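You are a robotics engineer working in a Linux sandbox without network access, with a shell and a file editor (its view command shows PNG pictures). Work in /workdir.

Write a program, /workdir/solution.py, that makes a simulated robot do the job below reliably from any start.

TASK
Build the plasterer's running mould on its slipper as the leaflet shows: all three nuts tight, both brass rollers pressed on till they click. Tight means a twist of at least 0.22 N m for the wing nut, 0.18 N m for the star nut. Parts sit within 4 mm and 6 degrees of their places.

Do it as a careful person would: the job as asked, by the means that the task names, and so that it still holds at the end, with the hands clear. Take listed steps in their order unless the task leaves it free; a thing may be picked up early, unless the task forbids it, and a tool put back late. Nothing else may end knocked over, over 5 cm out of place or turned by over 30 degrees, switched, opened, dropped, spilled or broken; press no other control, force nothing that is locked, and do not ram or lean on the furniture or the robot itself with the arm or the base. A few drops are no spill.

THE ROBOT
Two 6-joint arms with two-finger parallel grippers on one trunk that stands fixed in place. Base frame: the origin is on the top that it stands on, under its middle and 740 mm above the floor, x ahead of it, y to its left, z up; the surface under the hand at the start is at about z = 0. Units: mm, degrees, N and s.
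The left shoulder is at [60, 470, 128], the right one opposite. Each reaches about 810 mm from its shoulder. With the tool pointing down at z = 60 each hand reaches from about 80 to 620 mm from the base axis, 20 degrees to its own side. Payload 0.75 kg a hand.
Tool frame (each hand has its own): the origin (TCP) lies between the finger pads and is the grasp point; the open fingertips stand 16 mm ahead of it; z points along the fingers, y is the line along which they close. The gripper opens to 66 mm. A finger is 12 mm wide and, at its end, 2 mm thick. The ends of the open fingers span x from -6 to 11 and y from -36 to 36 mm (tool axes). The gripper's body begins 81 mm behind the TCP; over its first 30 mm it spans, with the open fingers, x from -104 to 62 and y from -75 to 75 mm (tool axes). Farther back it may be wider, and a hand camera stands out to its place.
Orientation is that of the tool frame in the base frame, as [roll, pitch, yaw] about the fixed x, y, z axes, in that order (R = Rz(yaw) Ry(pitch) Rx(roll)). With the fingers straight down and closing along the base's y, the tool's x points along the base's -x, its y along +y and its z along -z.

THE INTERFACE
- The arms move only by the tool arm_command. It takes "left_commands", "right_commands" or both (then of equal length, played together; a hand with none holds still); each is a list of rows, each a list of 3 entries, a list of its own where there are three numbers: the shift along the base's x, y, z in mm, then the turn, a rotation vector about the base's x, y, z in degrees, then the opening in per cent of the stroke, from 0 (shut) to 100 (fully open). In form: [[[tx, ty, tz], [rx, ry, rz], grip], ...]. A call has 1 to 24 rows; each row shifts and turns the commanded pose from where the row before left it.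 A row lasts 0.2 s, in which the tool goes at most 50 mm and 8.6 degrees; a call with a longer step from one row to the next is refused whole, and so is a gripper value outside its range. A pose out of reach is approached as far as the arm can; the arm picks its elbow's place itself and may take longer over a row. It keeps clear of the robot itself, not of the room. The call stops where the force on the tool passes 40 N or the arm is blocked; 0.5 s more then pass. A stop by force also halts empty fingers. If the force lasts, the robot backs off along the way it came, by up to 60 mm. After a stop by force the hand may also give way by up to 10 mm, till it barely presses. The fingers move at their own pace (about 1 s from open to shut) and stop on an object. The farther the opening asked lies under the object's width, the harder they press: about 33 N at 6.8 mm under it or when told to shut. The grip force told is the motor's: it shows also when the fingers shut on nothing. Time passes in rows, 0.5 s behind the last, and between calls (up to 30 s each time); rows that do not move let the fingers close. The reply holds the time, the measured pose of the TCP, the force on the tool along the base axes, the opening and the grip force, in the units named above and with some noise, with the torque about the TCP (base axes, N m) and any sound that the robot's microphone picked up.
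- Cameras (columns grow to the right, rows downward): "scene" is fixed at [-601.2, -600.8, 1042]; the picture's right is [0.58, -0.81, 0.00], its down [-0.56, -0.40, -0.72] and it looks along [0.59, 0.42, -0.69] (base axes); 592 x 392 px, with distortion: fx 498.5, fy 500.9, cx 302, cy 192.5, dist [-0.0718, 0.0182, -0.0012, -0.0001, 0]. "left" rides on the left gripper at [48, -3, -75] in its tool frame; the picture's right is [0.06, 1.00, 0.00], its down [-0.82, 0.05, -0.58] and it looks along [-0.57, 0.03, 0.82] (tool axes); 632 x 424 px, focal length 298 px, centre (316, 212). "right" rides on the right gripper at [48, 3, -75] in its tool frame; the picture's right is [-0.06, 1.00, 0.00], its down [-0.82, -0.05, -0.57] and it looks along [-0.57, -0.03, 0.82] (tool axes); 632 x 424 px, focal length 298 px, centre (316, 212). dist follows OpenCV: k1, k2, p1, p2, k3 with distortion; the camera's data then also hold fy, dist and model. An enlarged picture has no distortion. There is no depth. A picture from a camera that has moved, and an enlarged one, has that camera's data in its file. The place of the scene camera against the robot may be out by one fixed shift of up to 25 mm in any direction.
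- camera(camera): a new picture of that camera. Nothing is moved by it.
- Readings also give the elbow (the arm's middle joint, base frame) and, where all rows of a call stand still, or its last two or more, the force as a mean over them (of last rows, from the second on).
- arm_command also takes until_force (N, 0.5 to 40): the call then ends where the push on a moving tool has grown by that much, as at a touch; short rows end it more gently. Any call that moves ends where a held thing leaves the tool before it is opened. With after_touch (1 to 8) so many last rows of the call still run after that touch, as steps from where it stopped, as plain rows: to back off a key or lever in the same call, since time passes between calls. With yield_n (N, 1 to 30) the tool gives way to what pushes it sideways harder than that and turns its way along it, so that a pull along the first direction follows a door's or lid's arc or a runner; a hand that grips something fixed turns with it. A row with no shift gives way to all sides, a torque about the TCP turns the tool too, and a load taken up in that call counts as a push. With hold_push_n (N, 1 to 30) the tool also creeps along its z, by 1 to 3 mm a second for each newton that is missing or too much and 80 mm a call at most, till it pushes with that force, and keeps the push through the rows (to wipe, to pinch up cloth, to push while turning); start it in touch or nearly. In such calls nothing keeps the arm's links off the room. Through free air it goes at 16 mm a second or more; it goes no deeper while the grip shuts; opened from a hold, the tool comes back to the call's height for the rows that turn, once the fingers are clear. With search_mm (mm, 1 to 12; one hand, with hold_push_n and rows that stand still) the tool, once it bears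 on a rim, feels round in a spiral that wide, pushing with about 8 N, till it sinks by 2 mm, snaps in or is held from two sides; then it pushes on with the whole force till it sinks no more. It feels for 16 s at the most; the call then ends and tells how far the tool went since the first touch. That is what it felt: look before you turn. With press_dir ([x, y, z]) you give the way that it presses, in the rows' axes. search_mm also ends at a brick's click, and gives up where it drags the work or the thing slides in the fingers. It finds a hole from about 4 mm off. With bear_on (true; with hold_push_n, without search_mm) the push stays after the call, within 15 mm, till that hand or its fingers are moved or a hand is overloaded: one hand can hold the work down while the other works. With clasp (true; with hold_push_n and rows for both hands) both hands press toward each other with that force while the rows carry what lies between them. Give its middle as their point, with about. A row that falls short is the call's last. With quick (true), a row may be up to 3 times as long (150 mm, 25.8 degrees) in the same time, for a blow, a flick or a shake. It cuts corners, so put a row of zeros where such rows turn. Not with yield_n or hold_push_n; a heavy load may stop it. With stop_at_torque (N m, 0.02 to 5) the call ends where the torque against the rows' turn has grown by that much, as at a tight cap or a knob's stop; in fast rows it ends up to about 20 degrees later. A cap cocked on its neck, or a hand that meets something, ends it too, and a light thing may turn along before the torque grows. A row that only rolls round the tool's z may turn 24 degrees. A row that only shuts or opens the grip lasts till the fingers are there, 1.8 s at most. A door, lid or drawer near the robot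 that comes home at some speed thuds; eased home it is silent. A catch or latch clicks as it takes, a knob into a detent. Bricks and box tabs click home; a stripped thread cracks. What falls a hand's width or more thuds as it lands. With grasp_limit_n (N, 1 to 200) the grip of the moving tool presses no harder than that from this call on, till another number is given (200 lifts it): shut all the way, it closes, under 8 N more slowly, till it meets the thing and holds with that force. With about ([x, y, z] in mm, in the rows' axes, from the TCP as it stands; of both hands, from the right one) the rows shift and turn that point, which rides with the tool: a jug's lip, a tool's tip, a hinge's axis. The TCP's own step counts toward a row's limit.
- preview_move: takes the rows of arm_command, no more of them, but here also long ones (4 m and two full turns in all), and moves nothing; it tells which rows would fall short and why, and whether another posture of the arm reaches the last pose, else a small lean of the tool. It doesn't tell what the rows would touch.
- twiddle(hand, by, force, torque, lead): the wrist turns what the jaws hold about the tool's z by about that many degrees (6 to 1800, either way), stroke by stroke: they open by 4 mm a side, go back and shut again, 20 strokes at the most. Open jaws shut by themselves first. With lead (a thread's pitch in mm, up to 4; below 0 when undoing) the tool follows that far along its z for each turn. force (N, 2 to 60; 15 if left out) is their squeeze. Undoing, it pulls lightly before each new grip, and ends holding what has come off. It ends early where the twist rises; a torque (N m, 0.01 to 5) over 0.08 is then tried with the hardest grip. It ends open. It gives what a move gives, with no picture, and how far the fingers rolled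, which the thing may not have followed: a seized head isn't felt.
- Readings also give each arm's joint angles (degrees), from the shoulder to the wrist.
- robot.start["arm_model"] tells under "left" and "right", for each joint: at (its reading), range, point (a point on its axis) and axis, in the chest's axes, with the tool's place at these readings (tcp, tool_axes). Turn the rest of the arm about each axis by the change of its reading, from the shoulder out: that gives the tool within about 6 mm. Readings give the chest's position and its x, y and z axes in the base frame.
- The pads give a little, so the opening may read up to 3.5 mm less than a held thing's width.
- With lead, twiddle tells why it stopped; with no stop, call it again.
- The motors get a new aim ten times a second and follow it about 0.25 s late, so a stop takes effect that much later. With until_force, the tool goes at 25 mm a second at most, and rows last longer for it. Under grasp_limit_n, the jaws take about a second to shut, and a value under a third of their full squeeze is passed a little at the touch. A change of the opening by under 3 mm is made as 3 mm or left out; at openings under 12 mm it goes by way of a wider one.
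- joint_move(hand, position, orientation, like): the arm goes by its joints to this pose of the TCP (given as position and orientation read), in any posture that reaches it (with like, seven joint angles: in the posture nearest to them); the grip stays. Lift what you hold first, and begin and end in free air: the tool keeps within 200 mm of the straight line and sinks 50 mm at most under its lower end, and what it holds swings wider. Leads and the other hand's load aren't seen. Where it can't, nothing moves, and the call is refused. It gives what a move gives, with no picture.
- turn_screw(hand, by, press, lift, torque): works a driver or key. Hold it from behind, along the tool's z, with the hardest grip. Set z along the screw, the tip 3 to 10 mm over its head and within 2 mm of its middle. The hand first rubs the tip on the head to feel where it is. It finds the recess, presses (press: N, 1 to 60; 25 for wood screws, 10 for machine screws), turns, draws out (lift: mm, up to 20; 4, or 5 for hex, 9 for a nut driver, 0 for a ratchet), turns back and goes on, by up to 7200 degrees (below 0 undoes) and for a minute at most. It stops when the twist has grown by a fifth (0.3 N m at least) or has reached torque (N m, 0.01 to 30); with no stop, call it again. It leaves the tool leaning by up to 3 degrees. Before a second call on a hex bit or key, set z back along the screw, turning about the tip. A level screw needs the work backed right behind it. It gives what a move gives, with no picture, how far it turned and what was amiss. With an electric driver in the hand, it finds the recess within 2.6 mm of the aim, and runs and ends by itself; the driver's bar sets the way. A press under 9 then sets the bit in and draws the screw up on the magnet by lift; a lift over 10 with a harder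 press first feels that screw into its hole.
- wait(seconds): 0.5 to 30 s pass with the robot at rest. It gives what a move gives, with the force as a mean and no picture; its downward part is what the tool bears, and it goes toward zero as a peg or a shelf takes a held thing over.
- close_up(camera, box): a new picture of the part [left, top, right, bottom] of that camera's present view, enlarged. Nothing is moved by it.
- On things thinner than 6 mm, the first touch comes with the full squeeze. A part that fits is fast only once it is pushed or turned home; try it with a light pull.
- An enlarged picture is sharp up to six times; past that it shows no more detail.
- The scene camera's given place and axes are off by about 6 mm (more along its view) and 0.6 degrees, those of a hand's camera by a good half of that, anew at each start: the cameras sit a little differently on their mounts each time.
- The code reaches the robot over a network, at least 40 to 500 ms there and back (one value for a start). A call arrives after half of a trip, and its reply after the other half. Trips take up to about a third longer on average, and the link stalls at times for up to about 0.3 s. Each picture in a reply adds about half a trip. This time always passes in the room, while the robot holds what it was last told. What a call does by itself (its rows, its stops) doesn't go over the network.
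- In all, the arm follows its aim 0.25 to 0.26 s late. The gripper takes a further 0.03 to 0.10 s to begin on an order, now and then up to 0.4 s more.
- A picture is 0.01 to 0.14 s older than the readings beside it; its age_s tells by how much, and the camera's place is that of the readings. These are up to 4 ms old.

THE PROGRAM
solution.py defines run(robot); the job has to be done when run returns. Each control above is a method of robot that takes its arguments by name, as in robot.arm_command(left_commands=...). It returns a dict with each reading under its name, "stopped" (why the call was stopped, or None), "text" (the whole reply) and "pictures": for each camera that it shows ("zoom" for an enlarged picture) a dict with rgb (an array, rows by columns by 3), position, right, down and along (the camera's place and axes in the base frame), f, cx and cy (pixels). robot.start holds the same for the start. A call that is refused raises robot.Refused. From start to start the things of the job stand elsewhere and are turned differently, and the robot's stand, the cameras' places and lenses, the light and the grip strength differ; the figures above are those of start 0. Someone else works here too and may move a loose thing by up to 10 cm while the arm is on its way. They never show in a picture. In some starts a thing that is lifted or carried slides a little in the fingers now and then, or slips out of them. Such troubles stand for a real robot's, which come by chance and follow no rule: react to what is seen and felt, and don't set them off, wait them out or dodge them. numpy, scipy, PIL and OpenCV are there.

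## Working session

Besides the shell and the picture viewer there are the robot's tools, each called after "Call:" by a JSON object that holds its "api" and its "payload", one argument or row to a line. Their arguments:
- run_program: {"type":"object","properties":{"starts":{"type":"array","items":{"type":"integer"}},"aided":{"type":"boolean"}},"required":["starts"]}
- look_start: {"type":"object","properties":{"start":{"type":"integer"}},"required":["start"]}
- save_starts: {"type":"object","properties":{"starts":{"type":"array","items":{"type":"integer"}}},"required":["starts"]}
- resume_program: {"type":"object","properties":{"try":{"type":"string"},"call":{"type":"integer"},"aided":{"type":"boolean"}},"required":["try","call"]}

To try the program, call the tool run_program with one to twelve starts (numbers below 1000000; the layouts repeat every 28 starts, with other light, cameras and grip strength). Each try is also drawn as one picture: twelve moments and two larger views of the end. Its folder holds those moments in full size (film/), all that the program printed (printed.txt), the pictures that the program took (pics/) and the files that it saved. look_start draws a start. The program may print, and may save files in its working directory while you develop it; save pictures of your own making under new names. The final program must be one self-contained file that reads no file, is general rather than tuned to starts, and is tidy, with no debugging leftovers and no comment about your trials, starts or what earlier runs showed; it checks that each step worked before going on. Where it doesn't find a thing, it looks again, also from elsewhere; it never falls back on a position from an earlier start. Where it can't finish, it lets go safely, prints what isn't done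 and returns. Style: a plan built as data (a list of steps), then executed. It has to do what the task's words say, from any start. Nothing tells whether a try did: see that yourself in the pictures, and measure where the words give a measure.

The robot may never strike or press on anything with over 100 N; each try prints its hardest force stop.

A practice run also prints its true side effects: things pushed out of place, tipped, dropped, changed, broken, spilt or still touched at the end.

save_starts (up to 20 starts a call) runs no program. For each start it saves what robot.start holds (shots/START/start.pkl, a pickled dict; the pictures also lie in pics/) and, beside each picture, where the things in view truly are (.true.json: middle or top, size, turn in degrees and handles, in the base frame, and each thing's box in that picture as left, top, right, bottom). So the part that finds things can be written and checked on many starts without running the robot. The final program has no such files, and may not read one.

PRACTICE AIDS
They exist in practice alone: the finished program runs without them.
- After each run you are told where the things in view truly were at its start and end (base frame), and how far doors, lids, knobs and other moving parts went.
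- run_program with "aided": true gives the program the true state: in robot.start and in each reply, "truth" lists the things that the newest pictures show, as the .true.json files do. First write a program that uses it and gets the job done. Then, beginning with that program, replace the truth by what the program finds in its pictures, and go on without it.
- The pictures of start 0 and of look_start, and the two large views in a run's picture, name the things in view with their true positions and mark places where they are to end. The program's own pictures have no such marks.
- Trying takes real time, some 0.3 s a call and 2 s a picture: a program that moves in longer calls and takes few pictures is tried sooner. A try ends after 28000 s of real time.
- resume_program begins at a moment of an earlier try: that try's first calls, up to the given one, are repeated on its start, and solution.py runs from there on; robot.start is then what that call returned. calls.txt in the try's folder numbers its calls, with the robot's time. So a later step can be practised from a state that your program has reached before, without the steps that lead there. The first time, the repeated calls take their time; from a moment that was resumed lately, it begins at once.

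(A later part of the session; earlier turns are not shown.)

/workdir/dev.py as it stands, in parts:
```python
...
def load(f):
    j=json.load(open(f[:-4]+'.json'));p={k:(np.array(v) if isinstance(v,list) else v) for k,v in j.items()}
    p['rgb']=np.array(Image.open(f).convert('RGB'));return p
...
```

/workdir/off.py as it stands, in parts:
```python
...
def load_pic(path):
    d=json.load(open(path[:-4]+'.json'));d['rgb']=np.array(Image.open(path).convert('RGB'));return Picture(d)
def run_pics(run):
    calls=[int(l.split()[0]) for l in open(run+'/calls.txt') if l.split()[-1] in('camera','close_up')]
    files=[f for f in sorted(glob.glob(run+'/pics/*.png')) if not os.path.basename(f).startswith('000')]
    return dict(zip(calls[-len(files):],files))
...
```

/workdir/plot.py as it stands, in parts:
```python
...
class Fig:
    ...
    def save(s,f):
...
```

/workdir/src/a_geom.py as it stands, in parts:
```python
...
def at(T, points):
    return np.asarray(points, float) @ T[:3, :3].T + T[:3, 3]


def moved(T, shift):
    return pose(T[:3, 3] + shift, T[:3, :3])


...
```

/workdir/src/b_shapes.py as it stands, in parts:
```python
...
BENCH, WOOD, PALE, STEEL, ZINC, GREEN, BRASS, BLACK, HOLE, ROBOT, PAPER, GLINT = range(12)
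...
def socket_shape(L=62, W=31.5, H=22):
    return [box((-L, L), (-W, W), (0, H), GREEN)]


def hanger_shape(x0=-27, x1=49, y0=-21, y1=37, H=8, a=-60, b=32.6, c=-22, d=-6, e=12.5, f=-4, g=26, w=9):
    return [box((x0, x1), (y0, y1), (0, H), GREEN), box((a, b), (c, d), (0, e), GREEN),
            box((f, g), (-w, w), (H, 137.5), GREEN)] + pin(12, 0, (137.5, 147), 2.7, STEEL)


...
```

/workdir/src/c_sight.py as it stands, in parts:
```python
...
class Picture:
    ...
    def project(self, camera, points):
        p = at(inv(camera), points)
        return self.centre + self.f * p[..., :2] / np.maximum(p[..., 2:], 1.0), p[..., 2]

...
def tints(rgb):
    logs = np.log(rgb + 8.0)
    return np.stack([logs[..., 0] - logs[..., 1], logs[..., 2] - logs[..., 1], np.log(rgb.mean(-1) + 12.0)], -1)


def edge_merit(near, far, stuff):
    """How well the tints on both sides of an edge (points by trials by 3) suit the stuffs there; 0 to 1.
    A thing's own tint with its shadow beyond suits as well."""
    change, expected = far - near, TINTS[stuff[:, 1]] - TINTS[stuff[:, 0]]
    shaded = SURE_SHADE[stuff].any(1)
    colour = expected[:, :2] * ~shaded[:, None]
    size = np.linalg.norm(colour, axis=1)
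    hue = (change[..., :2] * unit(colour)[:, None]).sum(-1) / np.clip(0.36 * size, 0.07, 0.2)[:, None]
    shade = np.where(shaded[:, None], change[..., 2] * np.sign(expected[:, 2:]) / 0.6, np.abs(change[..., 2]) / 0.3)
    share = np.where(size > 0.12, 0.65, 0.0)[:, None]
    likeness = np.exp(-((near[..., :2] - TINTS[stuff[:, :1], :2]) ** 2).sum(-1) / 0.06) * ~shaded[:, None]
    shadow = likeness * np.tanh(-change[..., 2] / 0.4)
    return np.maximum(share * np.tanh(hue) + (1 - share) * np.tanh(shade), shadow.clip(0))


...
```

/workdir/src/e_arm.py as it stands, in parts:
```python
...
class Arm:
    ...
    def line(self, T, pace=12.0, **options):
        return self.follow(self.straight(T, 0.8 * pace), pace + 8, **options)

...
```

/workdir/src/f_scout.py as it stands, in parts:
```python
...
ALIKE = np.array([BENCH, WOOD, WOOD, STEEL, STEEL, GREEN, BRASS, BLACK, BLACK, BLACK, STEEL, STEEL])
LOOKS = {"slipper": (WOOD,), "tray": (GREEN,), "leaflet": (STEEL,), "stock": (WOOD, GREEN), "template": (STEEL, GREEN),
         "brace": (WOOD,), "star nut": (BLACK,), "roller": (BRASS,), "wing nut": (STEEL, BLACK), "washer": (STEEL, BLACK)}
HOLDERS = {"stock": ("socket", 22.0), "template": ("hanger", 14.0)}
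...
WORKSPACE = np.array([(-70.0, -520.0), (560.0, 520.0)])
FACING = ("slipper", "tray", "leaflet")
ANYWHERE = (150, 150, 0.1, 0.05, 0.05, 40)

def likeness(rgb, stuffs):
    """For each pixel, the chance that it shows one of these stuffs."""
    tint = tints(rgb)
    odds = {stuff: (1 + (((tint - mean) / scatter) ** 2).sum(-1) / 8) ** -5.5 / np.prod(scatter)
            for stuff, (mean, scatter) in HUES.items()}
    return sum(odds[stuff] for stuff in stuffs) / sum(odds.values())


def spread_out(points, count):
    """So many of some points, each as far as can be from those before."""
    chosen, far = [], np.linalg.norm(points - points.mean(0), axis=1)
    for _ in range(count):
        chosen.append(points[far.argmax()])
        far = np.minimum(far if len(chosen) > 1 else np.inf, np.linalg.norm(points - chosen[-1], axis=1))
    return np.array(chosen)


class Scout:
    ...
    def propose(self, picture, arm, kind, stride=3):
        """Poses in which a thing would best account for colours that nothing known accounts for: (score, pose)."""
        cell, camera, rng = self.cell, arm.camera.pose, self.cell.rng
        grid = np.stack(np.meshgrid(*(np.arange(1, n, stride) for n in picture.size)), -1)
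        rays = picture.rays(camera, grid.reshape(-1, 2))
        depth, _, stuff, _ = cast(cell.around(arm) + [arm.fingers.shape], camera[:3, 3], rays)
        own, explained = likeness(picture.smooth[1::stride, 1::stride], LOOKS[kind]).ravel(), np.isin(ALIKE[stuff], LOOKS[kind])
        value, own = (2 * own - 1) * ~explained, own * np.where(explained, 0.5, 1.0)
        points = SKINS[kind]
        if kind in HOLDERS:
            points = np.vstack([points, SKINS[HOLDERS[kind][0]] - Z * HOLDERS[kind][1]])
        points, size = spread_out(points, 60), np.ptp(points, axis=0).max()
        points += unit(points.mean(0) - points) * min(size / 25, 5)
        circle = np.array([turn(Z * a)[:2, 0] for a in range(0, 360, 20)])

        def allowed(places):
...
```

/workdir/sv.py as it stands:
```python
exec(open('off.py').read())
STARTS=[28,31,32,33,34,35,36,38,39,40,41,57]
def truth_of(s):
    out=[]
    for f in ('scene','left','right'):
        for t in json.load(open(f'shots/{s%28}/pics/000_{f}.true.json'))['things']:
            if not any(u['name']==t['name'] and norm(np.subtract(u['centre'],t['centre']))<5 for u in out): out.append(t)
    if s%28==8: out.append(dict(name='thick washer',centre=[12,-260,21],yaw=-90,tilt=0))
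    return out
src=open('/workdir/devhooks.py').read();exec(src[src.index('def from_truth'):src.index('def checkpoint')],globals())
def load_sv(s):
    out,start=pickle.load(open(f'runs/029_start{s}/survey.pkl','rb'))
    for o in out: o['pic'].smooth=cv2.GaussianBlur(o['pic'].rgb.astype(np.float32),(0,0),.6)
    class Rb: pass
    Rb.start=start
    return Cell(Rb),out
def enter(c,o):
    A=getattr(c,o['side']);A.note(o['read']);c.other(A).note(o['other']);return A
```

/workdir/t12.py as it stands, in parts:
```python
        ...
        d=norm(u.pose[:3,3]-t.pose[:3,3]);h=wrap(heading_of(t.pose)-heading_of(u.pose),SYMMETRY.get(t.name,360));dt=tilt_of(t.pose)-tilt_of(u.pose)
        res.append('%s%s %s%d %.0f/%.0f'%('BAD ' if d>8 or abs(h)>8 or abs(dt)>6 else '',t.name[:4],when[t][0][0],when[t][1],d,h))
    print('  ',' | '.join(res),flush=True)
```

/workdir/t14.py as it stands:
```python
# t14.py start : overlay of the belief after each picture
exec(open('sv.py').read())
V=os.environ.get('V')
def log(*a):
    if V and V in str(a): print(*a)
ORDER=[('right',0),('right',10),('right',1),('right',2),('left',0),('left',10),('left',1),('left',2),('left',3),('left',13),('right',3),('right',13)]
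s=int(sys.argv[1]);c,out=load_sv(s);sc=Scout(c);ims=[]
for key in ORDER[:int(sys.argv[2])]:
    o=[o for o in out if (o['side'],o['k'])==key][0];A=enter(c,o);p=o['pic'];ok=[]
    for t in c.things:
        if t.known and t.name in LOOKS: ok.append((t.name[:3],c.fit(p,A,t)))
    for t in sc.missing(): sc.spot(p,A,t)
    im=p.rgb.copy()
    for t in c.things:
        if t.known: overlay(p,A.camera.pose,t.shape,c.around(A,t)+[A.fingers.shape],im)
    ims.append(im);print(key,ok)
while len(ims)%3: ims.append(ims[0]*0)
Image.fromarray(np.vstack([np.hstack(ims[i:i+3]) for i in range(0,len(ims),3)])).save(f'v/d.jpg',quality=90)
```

View /workdir/v/d.jpg

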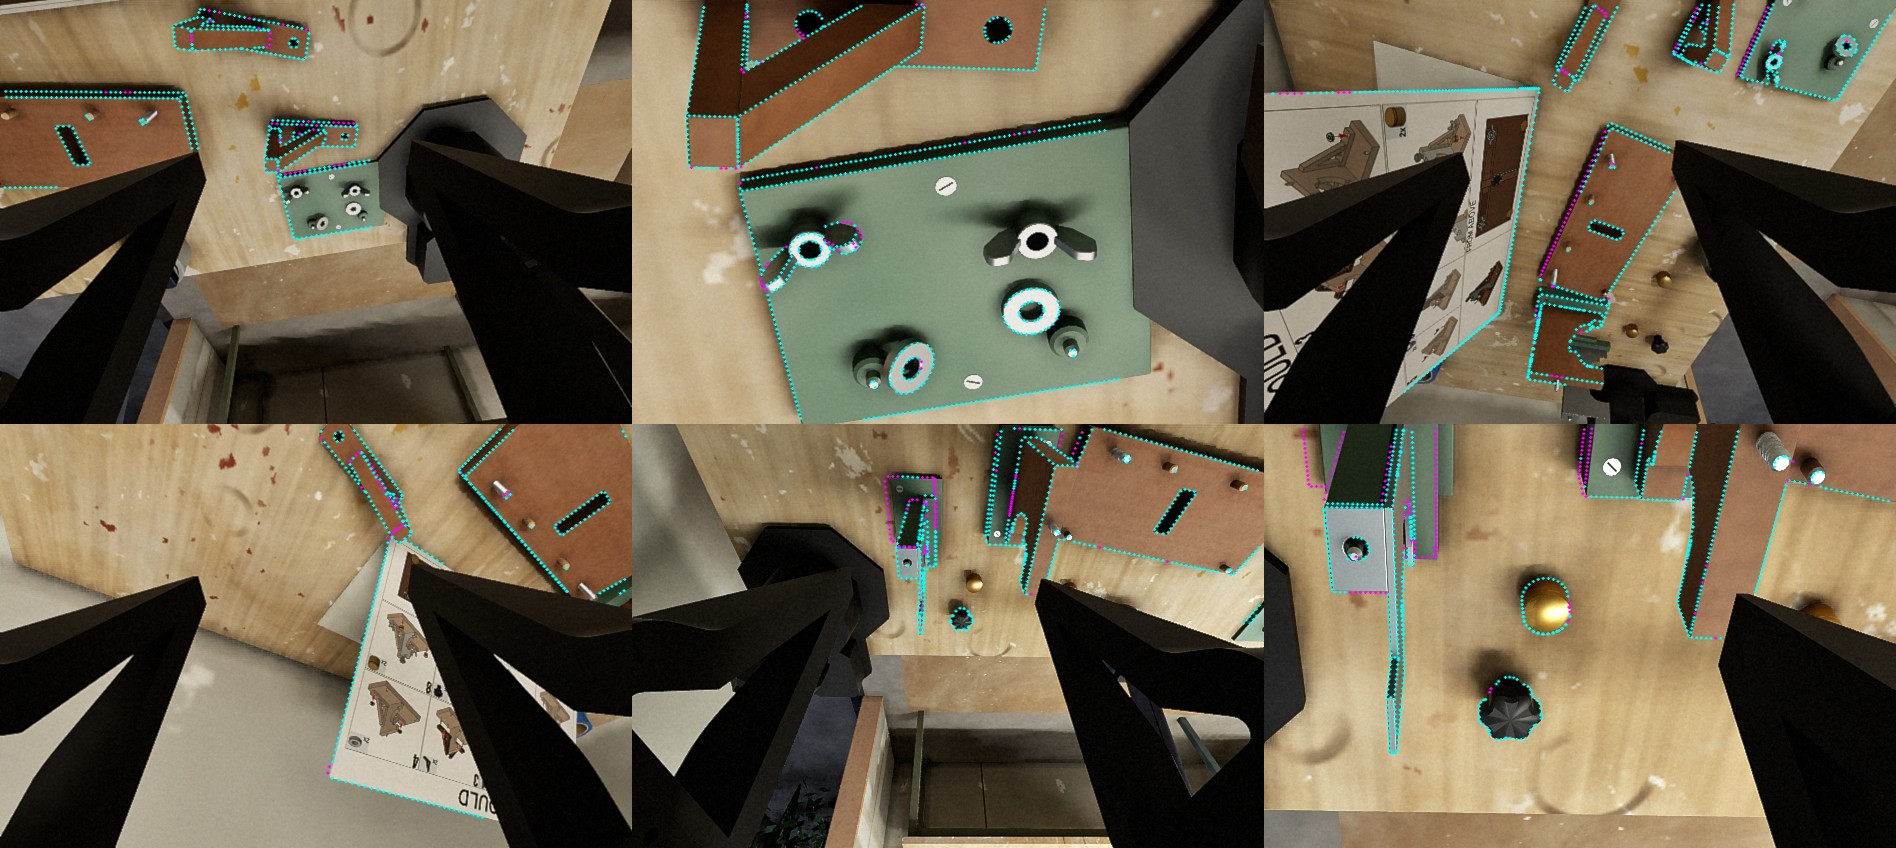

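```bash
cd /workdir && python3 - <<'E'
p='src/f_scout.py';s=open(p).read()
s=s.replace('''"wing nut": (STEEL, BLACK), "washer": (STEEL, BLACK)}''','''"washer": (STEEL,), "wing nut": (STEEL,)}''')
s=s.replace('''def likeness(rgb, stuffs):
    """For each pixel, the chance that it shows one of these stuffs."""
    tint = tints(rgb)
''','''def likeness(tint, stuffs):
    """For each pixel, the chance that it shows one of these stuffs."""
''')
s=s.replace('''def spread_out(''','''def strangeness(tint, expected):
    """For each pixel, how unlike it is to the others that should show the same stuff; 0 to 1."""
    usual = np.zeros_like(tint)
    for stuff in np.unique(expected):
        usual[expected == stuff] = np.median(tint[expected == stuff], 0)
    return 1 - np.exp(-(((tint - usual) / (0.12, 0.12, 0.55)) ** 2).sum(-1))


def spread_out(''')
s=s.replace('''        own, explained = likeness(picture.smooth[1::stride, 1::stride], LOOKS[kind]).ravel(), np.isin(ALIKE[stuff], LOOKS[kind])
''','''        tint, explained = tints(picture.smooth[1::stride, 1::stride]).reshape(-1, 3), np.isin(ALIKE[stuff], LOOKS[kind])
        own = strangeness(tint, stuff) if kind in MIRRORING else likeness(tint, LOOKS[kind])
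''')
s=s.replace('''FACING =''','''MIRRORING = ("washer", "wing nut")
FACING =''')
open(p,'w').write(s)
E
sed -i 's/d>8 or abs(h)>8/d>12 or abs(h)>8/' t12.py
python3 t12.py 28 31 32 33 34 35 > o0.txt 2>&1 & python3 t12.py 36 38 39 40 41 57 > o1.txt 2>&1; wait; cat o0.txt o1.txt | cut -c1-330
```

```text
START 28 33s
   slip r0 6/0 | stoc r1 7/-0 | temp l0 7/-0 | brac r0 6/-0 | brac r2 8/0 | wash r10 6/0 | wash r10 5/-1 | wing r1 6/0 | wing r3 6/-1 | star l10 6/0 | roll l10 6/2 | roll l10 6/4 | tray r0 6/-0 | leaf r1 7/-0
START 31 29s
   slip r0 2/0 | stoc r1 2/-0 | temp l0 3/-0 | brac r0 2/-0 | brac r2 1/0 | wash r10 3/4 | wash r10 3/1 | wing r3 2/-0 | wing r3 2/0 | star l10 3/-0 | roll l10 2/-0 | roll l10 3/-1 | tray r0 2/-0 | leaf r2 2/0
START 32 36s
   slip r0 8/0 | stoc r1 9/0 | temp l0 10/0 | brac r0 5/0 | brac r2 5/-0 | wash r10 6/-1 | wash r10 6/1 | wing r10 5/1 | wing r3 6/0 | MISSING star nut | roll r0 10/-3 | roll l10 10/2 | tray r0 5/0 | leaf r2 8/1
START 33 40s
   slip r0 3/1 | stoc r1 2/0 | temp l10 3/0 | brac r0 3/-0 | brac r0 2/0 | wash r10 1/-2 | wash r10 1/3 | wing r3 2/-0 | wing r13 2/0 | star l0 2/-0 | roll r0 2/-0 | roll l0 2/4 | tray r10 2/0 | leaf r1 3/1
START 34 35s
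   slip r0 1/0 | stoc r1 1/0 | temp l10 2/0 | brac r0 1/0 | brac r1 1/-0 | wash r10 2/-5 | wash r10 2/4 | wing r10 1/2 | wing r3 2/-0 | star l10 2/-0 | roll l10 2/3 | roll l13 1/4 | tray r0 2/0 | leaflet notruth [ 517.65 -189.79    0.     -0.     -0.     -5.01]
START 35 28s
   slip r0 8/0 | stoc r1 8/-0 | temp l0 7/-0 | brac r0 9/-0 | brac r0 9/-1 | wash r10 10/1 | wash r10 9/4 | wing r10 9/-1 | wing r1 9/0 | star l1 7/0 | roll l10 8/3 | roll l10 9/4 | tray r0 9/-0 | leaf l1 7/-0
START 36 29s
   slip r0 3/-1 | BAD stoc r0 317/-82 | temp l0 0/-0 | brac r0 4/-0 | brac r2 5/0 | wash r10 5/-3 | wash r10 4/4 | wing r3 5/-0 | wing r3 4/0 | star l10 1/-1 | roll l10 2/-4 | roll l10 1/4 | tray r0 5/-0 | leaflet notruth [448.88  36.68  -0.02   0.     0.    16.27]
START 38 35s
   slip r0 5/-0 | stoc r1 5/0 | temp l0 6/0 | brac r0 5/1 | brac r0 6/0 | wash r10 5/5 | wash r10 5/-1 | wing r3 5/0 | MISSING wing nut | star l10 5/-0 | roll l10 4/4 | MISSING roller | tray r0 5/0 | leaf r1 7/0
START 39 41s
   slip r0 4/0 | stoc l0 4/0 | temp l0 3/0 | brac r0 5/-0 | brac r0 3/-0 | wash r10 5/3 | MISSING washer | wing r10 4/1 | wing r3 4/0 | star l0 4/1 | roll l10 4/-1 | MISSING roller | tray r0 5/0 | leaf r1 2/0
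START 40 41s
   slip r0 3/-0 | stoc r1 3/-0 | temp l0 2/-1 | brac r0 3/0 | brac r2 3/-0 | wash r10 4/-2 | wash r10 4/-4 | wing r1 4/-0 | wing r3 4/-1 | star l3 3/0 | roll r0 3/2 | roll r0 4/1 | tray r0 4/-0 | leaf r2 2/0
START 41 35s
   slip r0 6/-0 | stoc r1 7/-0 | BAD temp l10 15/156 | brac r0 5/-0 | brac r10 5/-0 | wash r10 4/4 | wash r10 4/5 | wing r13 4/-0 | MISSING wing nut | MISSING star nut | roll l10 5/5 | roll l10 5/2 | tray r10 4/-0 | leaflet notruth [462.53  -1.05   0.01   0.04   0.01   9.95]
START 57 34s
   slip r0 4/-1 | stoc r1 4/-0 | temp l10 3/-1 | brac r0 5/0 | brac r0 4/-0 | wash r10 6/-1 | wash r10 5/-3 | wing r10 5/0 | MISSING wing nut | star l10 4/0 | roll l0 5/1 | roll l10 6/-4 | tray r0 5/-0 | leaf r2 5/1
```

```bash
cd /workdir && for s in 28 31 36 57; do V="wing" python3 t14.py $s 2 | sed -n '/right., 0/,$p' | cut -c1-150; cp v/d.jpg v/d$s.jpg; done; python3 - <<'E'
from PIL import Image
import numpy as np
a=[np.array(Image.open(f'/workdir/v/d{s}.jpg'))[:,632:1264] for s in (28,31,36,57)]
Image.fromarray(np.vstack([np.hstack(a[:2]),np.hstack(a[2:])])).save('/workdir/v/d.jpg',quality=90)
E
```

```text
('right', 0) []
   spot wing nut score 0.86 [  74.31 -271.42    8.      0.      0.     59.45] q 0.30 n 119 [ -3.26  -0.     1.05  -0.    -0.   -26.58]
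   spot wing nut score 0.56 [  88.36 -362.71    8.      0.      0.    -58.25] q 0.58 n 43 [  0.58   0.42   1.31  -0.     0.01 -11.53]
   spot wing nut score 0.54 [  50.72 -374.99    8.      0.      0.    -64.57] q 0.26 n 41 [-12.34  -9.24  -0.21   0.01  -0.01   3.5 ]
   spot wing nut score 0.54 [  83.99 -366.61    8.      0.      0.     85.64] q 0.54 n 44 [ 4.18 -5.09  1.81 -0.   -0.   24.26]
   spot wing nut score 0.50 [  49.33 -373.59    8.      0.      0.     69.84] q 0.26 n 30 [ 1.23  9.95  1.88 -0.02  0.01 26.16]
   spot wing nut score 0.83 [  74.18 -271.4     8.      0.      0.     58.  ] q 0.40 n 118 [ -3.78  -1.19   1.78  -0.01   0.   -22.55]
   spot wing nut score 0.59 [  89.5  -359.18    8.      0.      0.    129.27] q 0.39 n 64 [-2.42  3.22  0.55  0.   -0.01 11.43]
   spot wing nut score 0.55 [  83.27 -367.85    8.      0.      0.     80.23] q 0.37 n 63 [ 5.61 -4.43  0.6   0.    0.    5.2 ]
   spot wing nut score 0.47 [  85.32 -371.93    8.      0.      0.    157.02] q 0.71 n 71 [ 0.14 -9.7   1.45  0.    0.04  8.77]
   spot wing nut score 0.46 [  47.73 -373.96    8.      0.      0.     29.22] q 0.19 n 32 [-7.51  4.54  0.55 -0.   -0.   28.07]
('right', 10) [('sli', None), ('bra', np.True_), ('tra', np.True_)]
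('right', 0) []
   spot wing nut score 0.88 [  61.41 -345.6     8.      0.      0.    165.98] q 0.67 n 116 [ 1.6  -4.02  0.89  0.    0.04 11.84]
   spot wing nut score 0.87 [  61.87 -262.91    8.     -0.     -0.   -159.47] q 0.64 n 128 [ 0.22  1.24  1.81  0.01  0.04 -8.09]
   spot wing nut score 0.77 [  64.96 -263.89    8.      0.      0.    164.1 ] q 0.12 n 129 [ 4.41  4.12 -0.09 -0.01  0.   28.13]
   spot wing nut score 0.68 [  64.23 -266.16    8.      0.      0.     61.85] q 0.36 n 116 [  0.74   2.88   1.32   0.     0.01 -17.26]
   spot wing nut score 0.68 [  65.38 -339.22    8.     -0.     -0.   -147.  ] q 0.33 n 117 [ 4.49 -0.62  1.11 -0.   -0.01 18.52]
   spot wing nut score 0.90 [  62.17 -346.21    8.      0.      0.    161.96] q 0.66 n 117 [ 2.64 -4.43  1.2   0.    0.04 15.87]
   spot wing nut score 0.89 [  61.08 -263.48    8.      0.      0.     15.7 ] q 0.62 n 128 [ 0.8  -0.9   1.8  -0.01 -0.04 -3.25]
   spot wing nut score 0.79 [  64.32 -260.25    8.      0.      0.     51.88] q 0.17 n 125 [ -3.31   2.17   0.08  -0.    -0.   -38.57]
   spot wing nut score 0.63 [  59.85 -343.99    8.      0.      0.     80.1 ] q 0.33 n 110 [  3.03  -1.34   1.67   0.     0.01 -17.77]
('right', 10) [('sli', None), ('bra', None), ('tra', np.True_)]
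('right', 0) []
   spot wing nut score 0.85 [  72.99 -321.77    8.      0.      0.    -45.53] q 0.64 n 128 [-4.5   0.73  1.26  0.   -0.03 19.42]
   spot wing nut score 0.82 [  30.61 -365.05    8.      0.      0.    -70.78] q 0.13 n 91 [-3.56 -7.24  0.54  0.   -0.    9.01]
   spot wing nut score 0.81 [  60.86 -243.49    8.     -0.     -0.   -139.25] q 0.53 n 123 [  4.02  -1.94   0.84   0.02   0.01 -26.98]
   spot wing nut score 0.77 [   9.51 -372.21    0.      0.      0.    -49.56] q 0.16 n 88 [-3.47 -2.68 -0.39  0.    0.   -3.79]
   spot wing nut score 0.77 [  59.11 -245.56    8.      0.      0.      4.32] q 0.65 n 125 [-1.91  0.24  1.99 -0.01 -0.03  8.67]
   spot wing nut score 0.85 [  73.32 -322.37    8.      0.      0.    -49.68] q 0.59 n 128 [-4.    0.99  2.93 -0.   -0.02 23.77]
   spot wing nut score 0.81 [  32.34 -364.88    8.      0.      0.     97.8 ] q 0.12 n 93 [ 2.19  9.56  0.48 -0.01  0.01 18.29]
   spot wing nut score 0.81 [  61.28 -243.34    8.      0.      0.     44.24] q 0.17 n 125 [ -4.13   5.41  -0.42   0.     0.   -30.1 ]
   spot wing nut score 0.77 [   4.88 -375.53    0.      0.      0.    126.51] q 0.18 n 89 [ 2.99 -2.69  0.37  0.   -0.01  0.67]
   spot wing nut score 0.76 [  18.2  -371.95    0.      0.      0.    -60.75] q 0.19 n 88 [ -6.67 -10.38   0.5    0.    -0.     7.36]
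('right', 10) [('sli', None), ('sto', None), ('bra', np.True_), ('tra', np.True_)]
('right', 0) []
   spot wing nut score 0.81 [  64.33 -250.04    8.     -0.     -0.   -156.83] q 0.65 n 128 [  4.09  -0.05   1.97   0.     0.03 -14.85]
   spot wing nut score 0.81 [  64.1  -252.97    8.      0.      0.    162.45] q 0.20 n 126 [ 6.48  2.94 -1.56 -0.   -0.   29.44]
   spot wing nut score 0.70 [  74.99 -320.      8.      0.      0.    -13.  ] q 0.71 n 130 [-0.05  1.2   0.57 -0.   -0.03  5.97]
   spot wing nut score 0.68 [   9.52 -375.33    0.      0.      0.    124.95] q 0.24 n 65 [ 2.2   4.07 -0.22 -0.   -0.01 15.24]
   spot wing nut score 0.67 [  21.87 -373.06    0.      0.      0.    111.86] q 0.22 n 69 [ 4.05 15.3   0.6  -0.01  0.   15.23]
   spot wing nut score 0.82 [  65.03 -251.88    8.      0.      0.    -12.37] q 0.57 n 126 [-4.27 -1.    1.8   0.01 -0.03 20.44]
   spot wing nut score 0.77 [  64.02 -247.37    8.      0.      0.     40.53] q 0.19 n 125 [ -4.99   1.88   0.23  -0.01  -0.01 -31.21]
   spot wing nut score 0.72 [  74.4  -319.96    8.      0.      0.     -7.07] q 0.70 n 130 [ 0.7   1.22  0.61 -0.   -0.02  0.01]
   spot wing nut score 0.67 [  21.96 -372.59    0.      0.      0.    107.86] q 0.17 n 82 [4.57 3.94 0.7  0.   0.   2.68]
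   spot wing nut score 0.64 [  11.23 -374.8     0.      0.      0.    122.61] q 0.24 n 65 [ 2.5   5.9  -0.25 -0.01 -0.01 17.58]
('right', 10) [('sli', None), ('bra', None), ('bra', None), ('tra', np.True_)]
```

View /workdir/v/d.jpg

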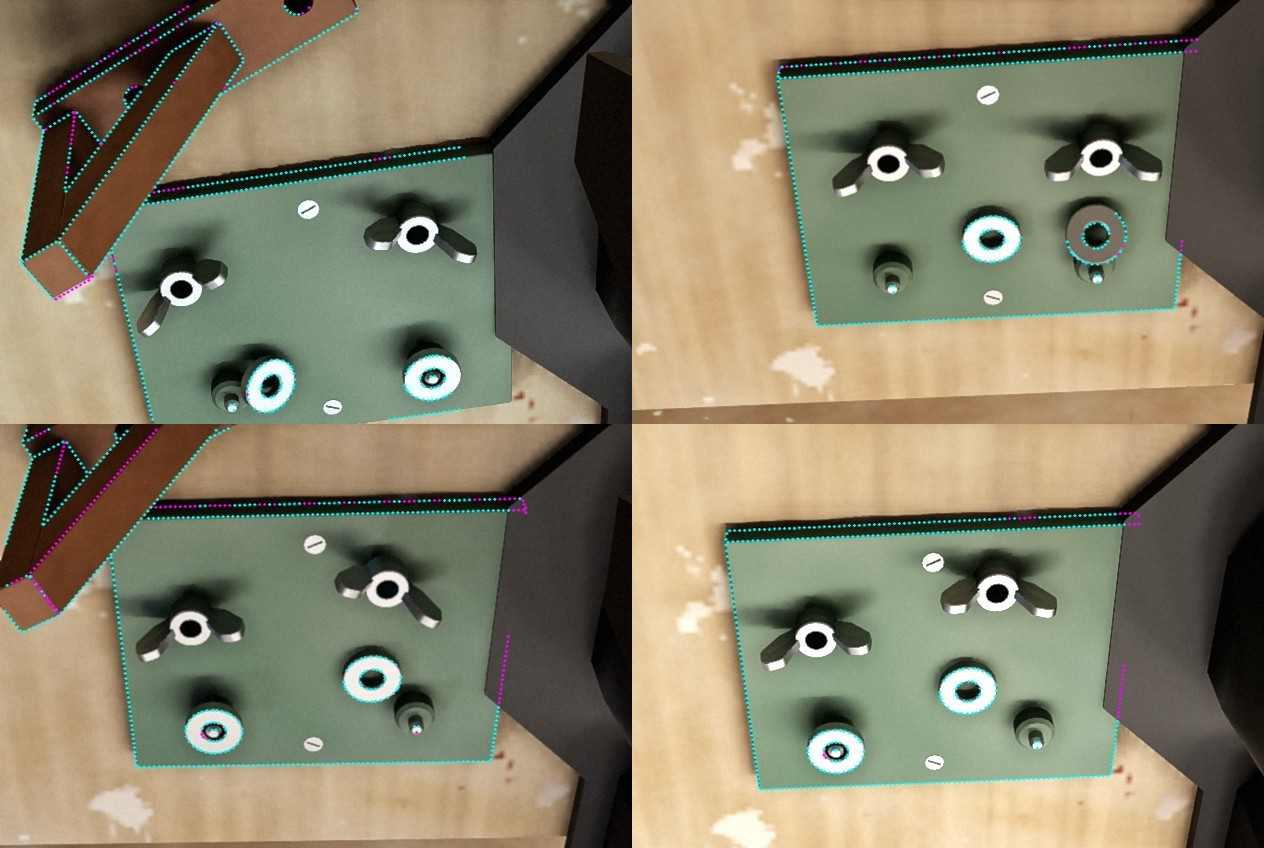

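```bash
cd /workdir && cat reg.py && python3 - <<'E'
p='src/c_sight.py';s=open(p).read()
s=s.replace('''    return np.maximum(share * np.tanh(hue) + (1 - share) * np.tanh(shade), shadow.clip(0))
''','''    mirror = 0.6 * (stuff[:, :1] == STEEL) * np.tanh(np.abs(change[..., 2]) / 0.5)
    return np.maximum(np.maximum(share * np.tanh(hue) + (1 - share) * np.tanh(shade), shadow), mirror)
''')
s=s.replace('''A thing's own tint with its shadow beyond suits as well."""''','''A thing's own tint with its shadow beyond suits as well, and steel may mirror any colour."""''')
open(p,'w').write(s)
E
for s in 28 31 36 57; do V="wing" python3 t14.py $s 2 | sed -n '/right., 0/,$p' | cut -c1-150 | head -5; cp v/d.jpg v/d$s.jpg; done; python3 - <<'E'
from PIL import Image
import numpy as np
a=[np.array(Image.open(f'/workdir/v/d{s}.jpg'))[:,632:1264] for s in (28,31,36,57)]
Image.fromarray(np.vstack([np.hstack(a[:2]),np.hstack(a[2:])])).save('/workdir/v/d.jpg',quality=90)
E
```

```text
exec(open('off.py').read())
import collections,time
Q=collections.defaultdict(list);t0=time.time()
for run in sys.argv[1:]:
    run='runs/'+run
    F=pickle.load(open(run+'/fits.pkl','rb'));P=run_pics(run);seen=set()
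    for f in F[::-1]:
        if f['pic'] not in P or f['kind']=='fingers' or (f['pic'],f['kind'],tuple((f['T'][:2,3]/20).round())) in seen: continue
        seen.add((f['pic'],f['kind'],tuple((f['T'][:2,3]/20).round())))
        pic=load_pic(P[f['pic']]);sp=np.diag(np.square([1,1,.7,.3,.3,.5]));o=others_of(f)
        m=match(pic,f['cam'],(SHAPES[f['kind']],f['T']),o,sp,rng)
        if m is None or m.count<15: continue
        b=match(pic,f['cam'],(SHAPES[f['kind']],f['T']@nudge(np.array([9,-8,0,0,0,0.]))),o,sp,rng)
        Q[f['kind']].append((m.quality,norm(m.step[:3]),0 if b is None or b.count<15 else b.quality))
for k,v in Q.items():
    v=np.array(v);print('%-9s n %d q mean %.2f low'%(k,len(v),v[:,0].mean()),np.sort(v[:,0])[:6],'step %.2f'%v[:,1].mean(),'false mean %.2f'%v[:,2].mean(),np.sort(v[:,2])[-4:])
print(time.time()-t0)
('right', 0) []
   spot wing nut score 0.84 [  73.49 -272.58    8.      0.      0.     51.86] q 0.86 n 117 [ -3.02  -0.93   1.06  -0.01  -0.02 -15.2 ]
   spot wing nut score 0.57 [  90.85 -359.96    8.      0.      0.    126.75] q 0.60 n 43 [ -1.43   3.04   1.64   0.    -0.   -16.33]
   spot wing nut score 0.55 [  83.26 -367.45    8.      0.      0.     80.69] q 0.51 n 46 [ 5.49 -5.32  1.83  0.    0.   19.65]
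   spot wing nut score 0.55 [  50.43 -375.32    8.      0.      0.    109.91] q 0.27 n 42 [11.31  8.43  1.44 -0.01  0.01  9.12]
('right', 0) []
   spot wing nut score 0.88 [  60.54 -346.2     8.      0.      0.    172.43] q 0.84 n 112 [ 0.19 -3.75  0.67  0.    0.04  5.77]
   spot wing nut score 0.88 [  61.55 -264.14    8.     -0.     -0.   -161.8 ] q 0.83 n 128 [ 0.55  0.91  1.1   0.01  0.03 -5.4 ]
   spot wing nut score 0.66 [  64.19 -266.49    8.      0.      0.     69.87] q 0.28 n 114 [  0.4    2.48   1.58  -0.     0.01 -13.17]
   spot wing nut score 0.56 [  59.06 -336.01    8.     -0.     -0.    -99.79] q 0.34 n 111 [  5.18   4.75   3.16   0.    -0.02 -17.93]
('right', 0) []
   spot wing nut score 0.86 [  72.99 -321.46    8.      0.      0.    -46.98] q 0.78 n 128 [-3.86  0.29  1.56  0.   -0.02 20.46]
   spot wing nut score 0.81 [  60.6  -243.11    8.      0.      0.     42.96] q 0.73 n 124 [ -3.61   1.56   1.35  -0.01  -0.01 -29.07]
   spot wing nut score 0.79 [  29.37 -364.95    8.      0.      0.    106.22] q 0.13 n 91 [ 2.9   6.58 -0.05 -0.    0.01  9.6 ]
   spot wing nut score 0.78 [   9.59 -371.39    0.      0.      0.    -50.97] q 0.16 n 88 [-2.85 -3.58 -0.31  0.    0.   -2.27]
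('right', 0) []
   spot wing nut score 0.81 [  64.33 -250.04    8.     -0.     -0.   -156.83] q 0.83 n 128 [  4.39  -0.3    1.47   0.     0.03 -14.95]
   spot wing nut score 0.81 [  64.1  -252.97    8.      0.      0.    162.45] q 0.18 n 127 [ 6.48  3.46 -0.98 -0.   -0.   23.46]
   spot wing nut score 0.70 [  74.99 -320.      8.      0.      0.    -13.  ] q 0.79 n 131 [ 0.01  1.21  0.67 -0.   -0.02  5.86]
   spot wing nut score 0.68 [   9.52 -375.33    0.      0.      0.    124.95] q 0.24 n 65 [ 2.2   4.11 -0.23 -0.   -0.01 15.28]
```

View /workdir/v/d.jpg

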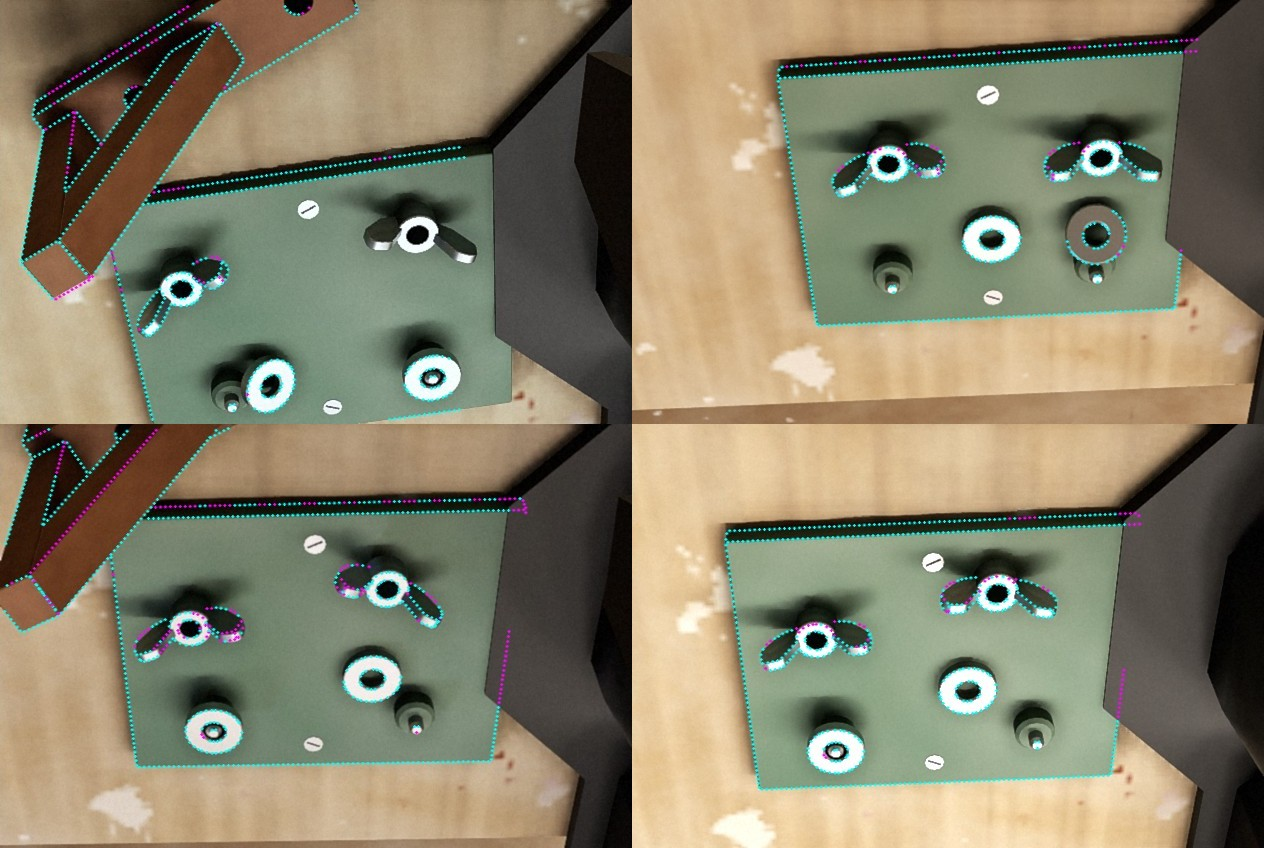

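```bash
cd /workdir && cat > t15.py <<'E'
exec(open('off.py').read())
run='runs/027_start1'
F=pickle.load(open(run+'/fits.pkl','rb'));P=run_pics(run)
def wire(pic,cam,body,im,col):
    for s in body[0]:
        if len(s.corners)>8: continue
        px,d=pic.project(cam,at(body[1],s.corners))
        for a,b in s.ends:
            if d[a]>10 and d[b]>10: cv2.line(im,tuple(int(v) for v in px[a]*8),tuple(int(v) for v in px[b]*8),col,1,cv2.LINE_AA,3)
ims=[];seen=set()
D=pickle.load(open('col0.pkl','rb'))+pickle.load(open('col1.pkl','rb'))
for s,side,k in ((39,'left',10),(39,'left',13),(28,'left',1),(28,'left',3),(33,'right',1)):
    d=[d for d in D if (d['s'],d['side'],d['k'])==(s,side,k)][0]
    o=[o for o in pickle.load(open(f'runs/029_start{s}/survey.pkl','rb'))[0] if (o['side'],o['k'])==(side,k)][0]
    im=o['pic'].rgb.copy();T=dict(d['things'])
    wire(o['pic'],d['cam'],(hanger_shape(),moved(T['template'],-14*Z)),im,(255,0,255));wire(o['pic'],d['cam'],(socket_shape(),moved(T['stock'],-22*Z)),im,(255,255,0));ims.append(im)
n=0
for f in F:
    if f['kind'] in('template','stock') and f['pic'] in P and f['pic'] not in seen and abs(f['T'][1,3]-(315 if f['kind']=='template' else 195))<15 and f['T'][2,3]<25:
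        seen.add(f['pic']);pic=load_pic(P[f['pic']]);im=pic.rgb.copy()
        if pic.f>320: continue
        wire(pic,f['cam'],(hanger_shape(),moved(f['T'],-14*Z)) if f['kind']=='template' else (socket_shape(),moved(f['T'],-22*Z)),im,(255,0,255));ims.append(im)
ims=ims[:9]
while len(ims)%3: ims.append(ims[0]*0)
Image.fromarray(np.vstack([np.hstack(ims[i:i+3]) for i in range(0,len(ims),3)])).save(f'v/d.jpg',quality=90)
E
python3 t15.py
```

```text
(no output)
```

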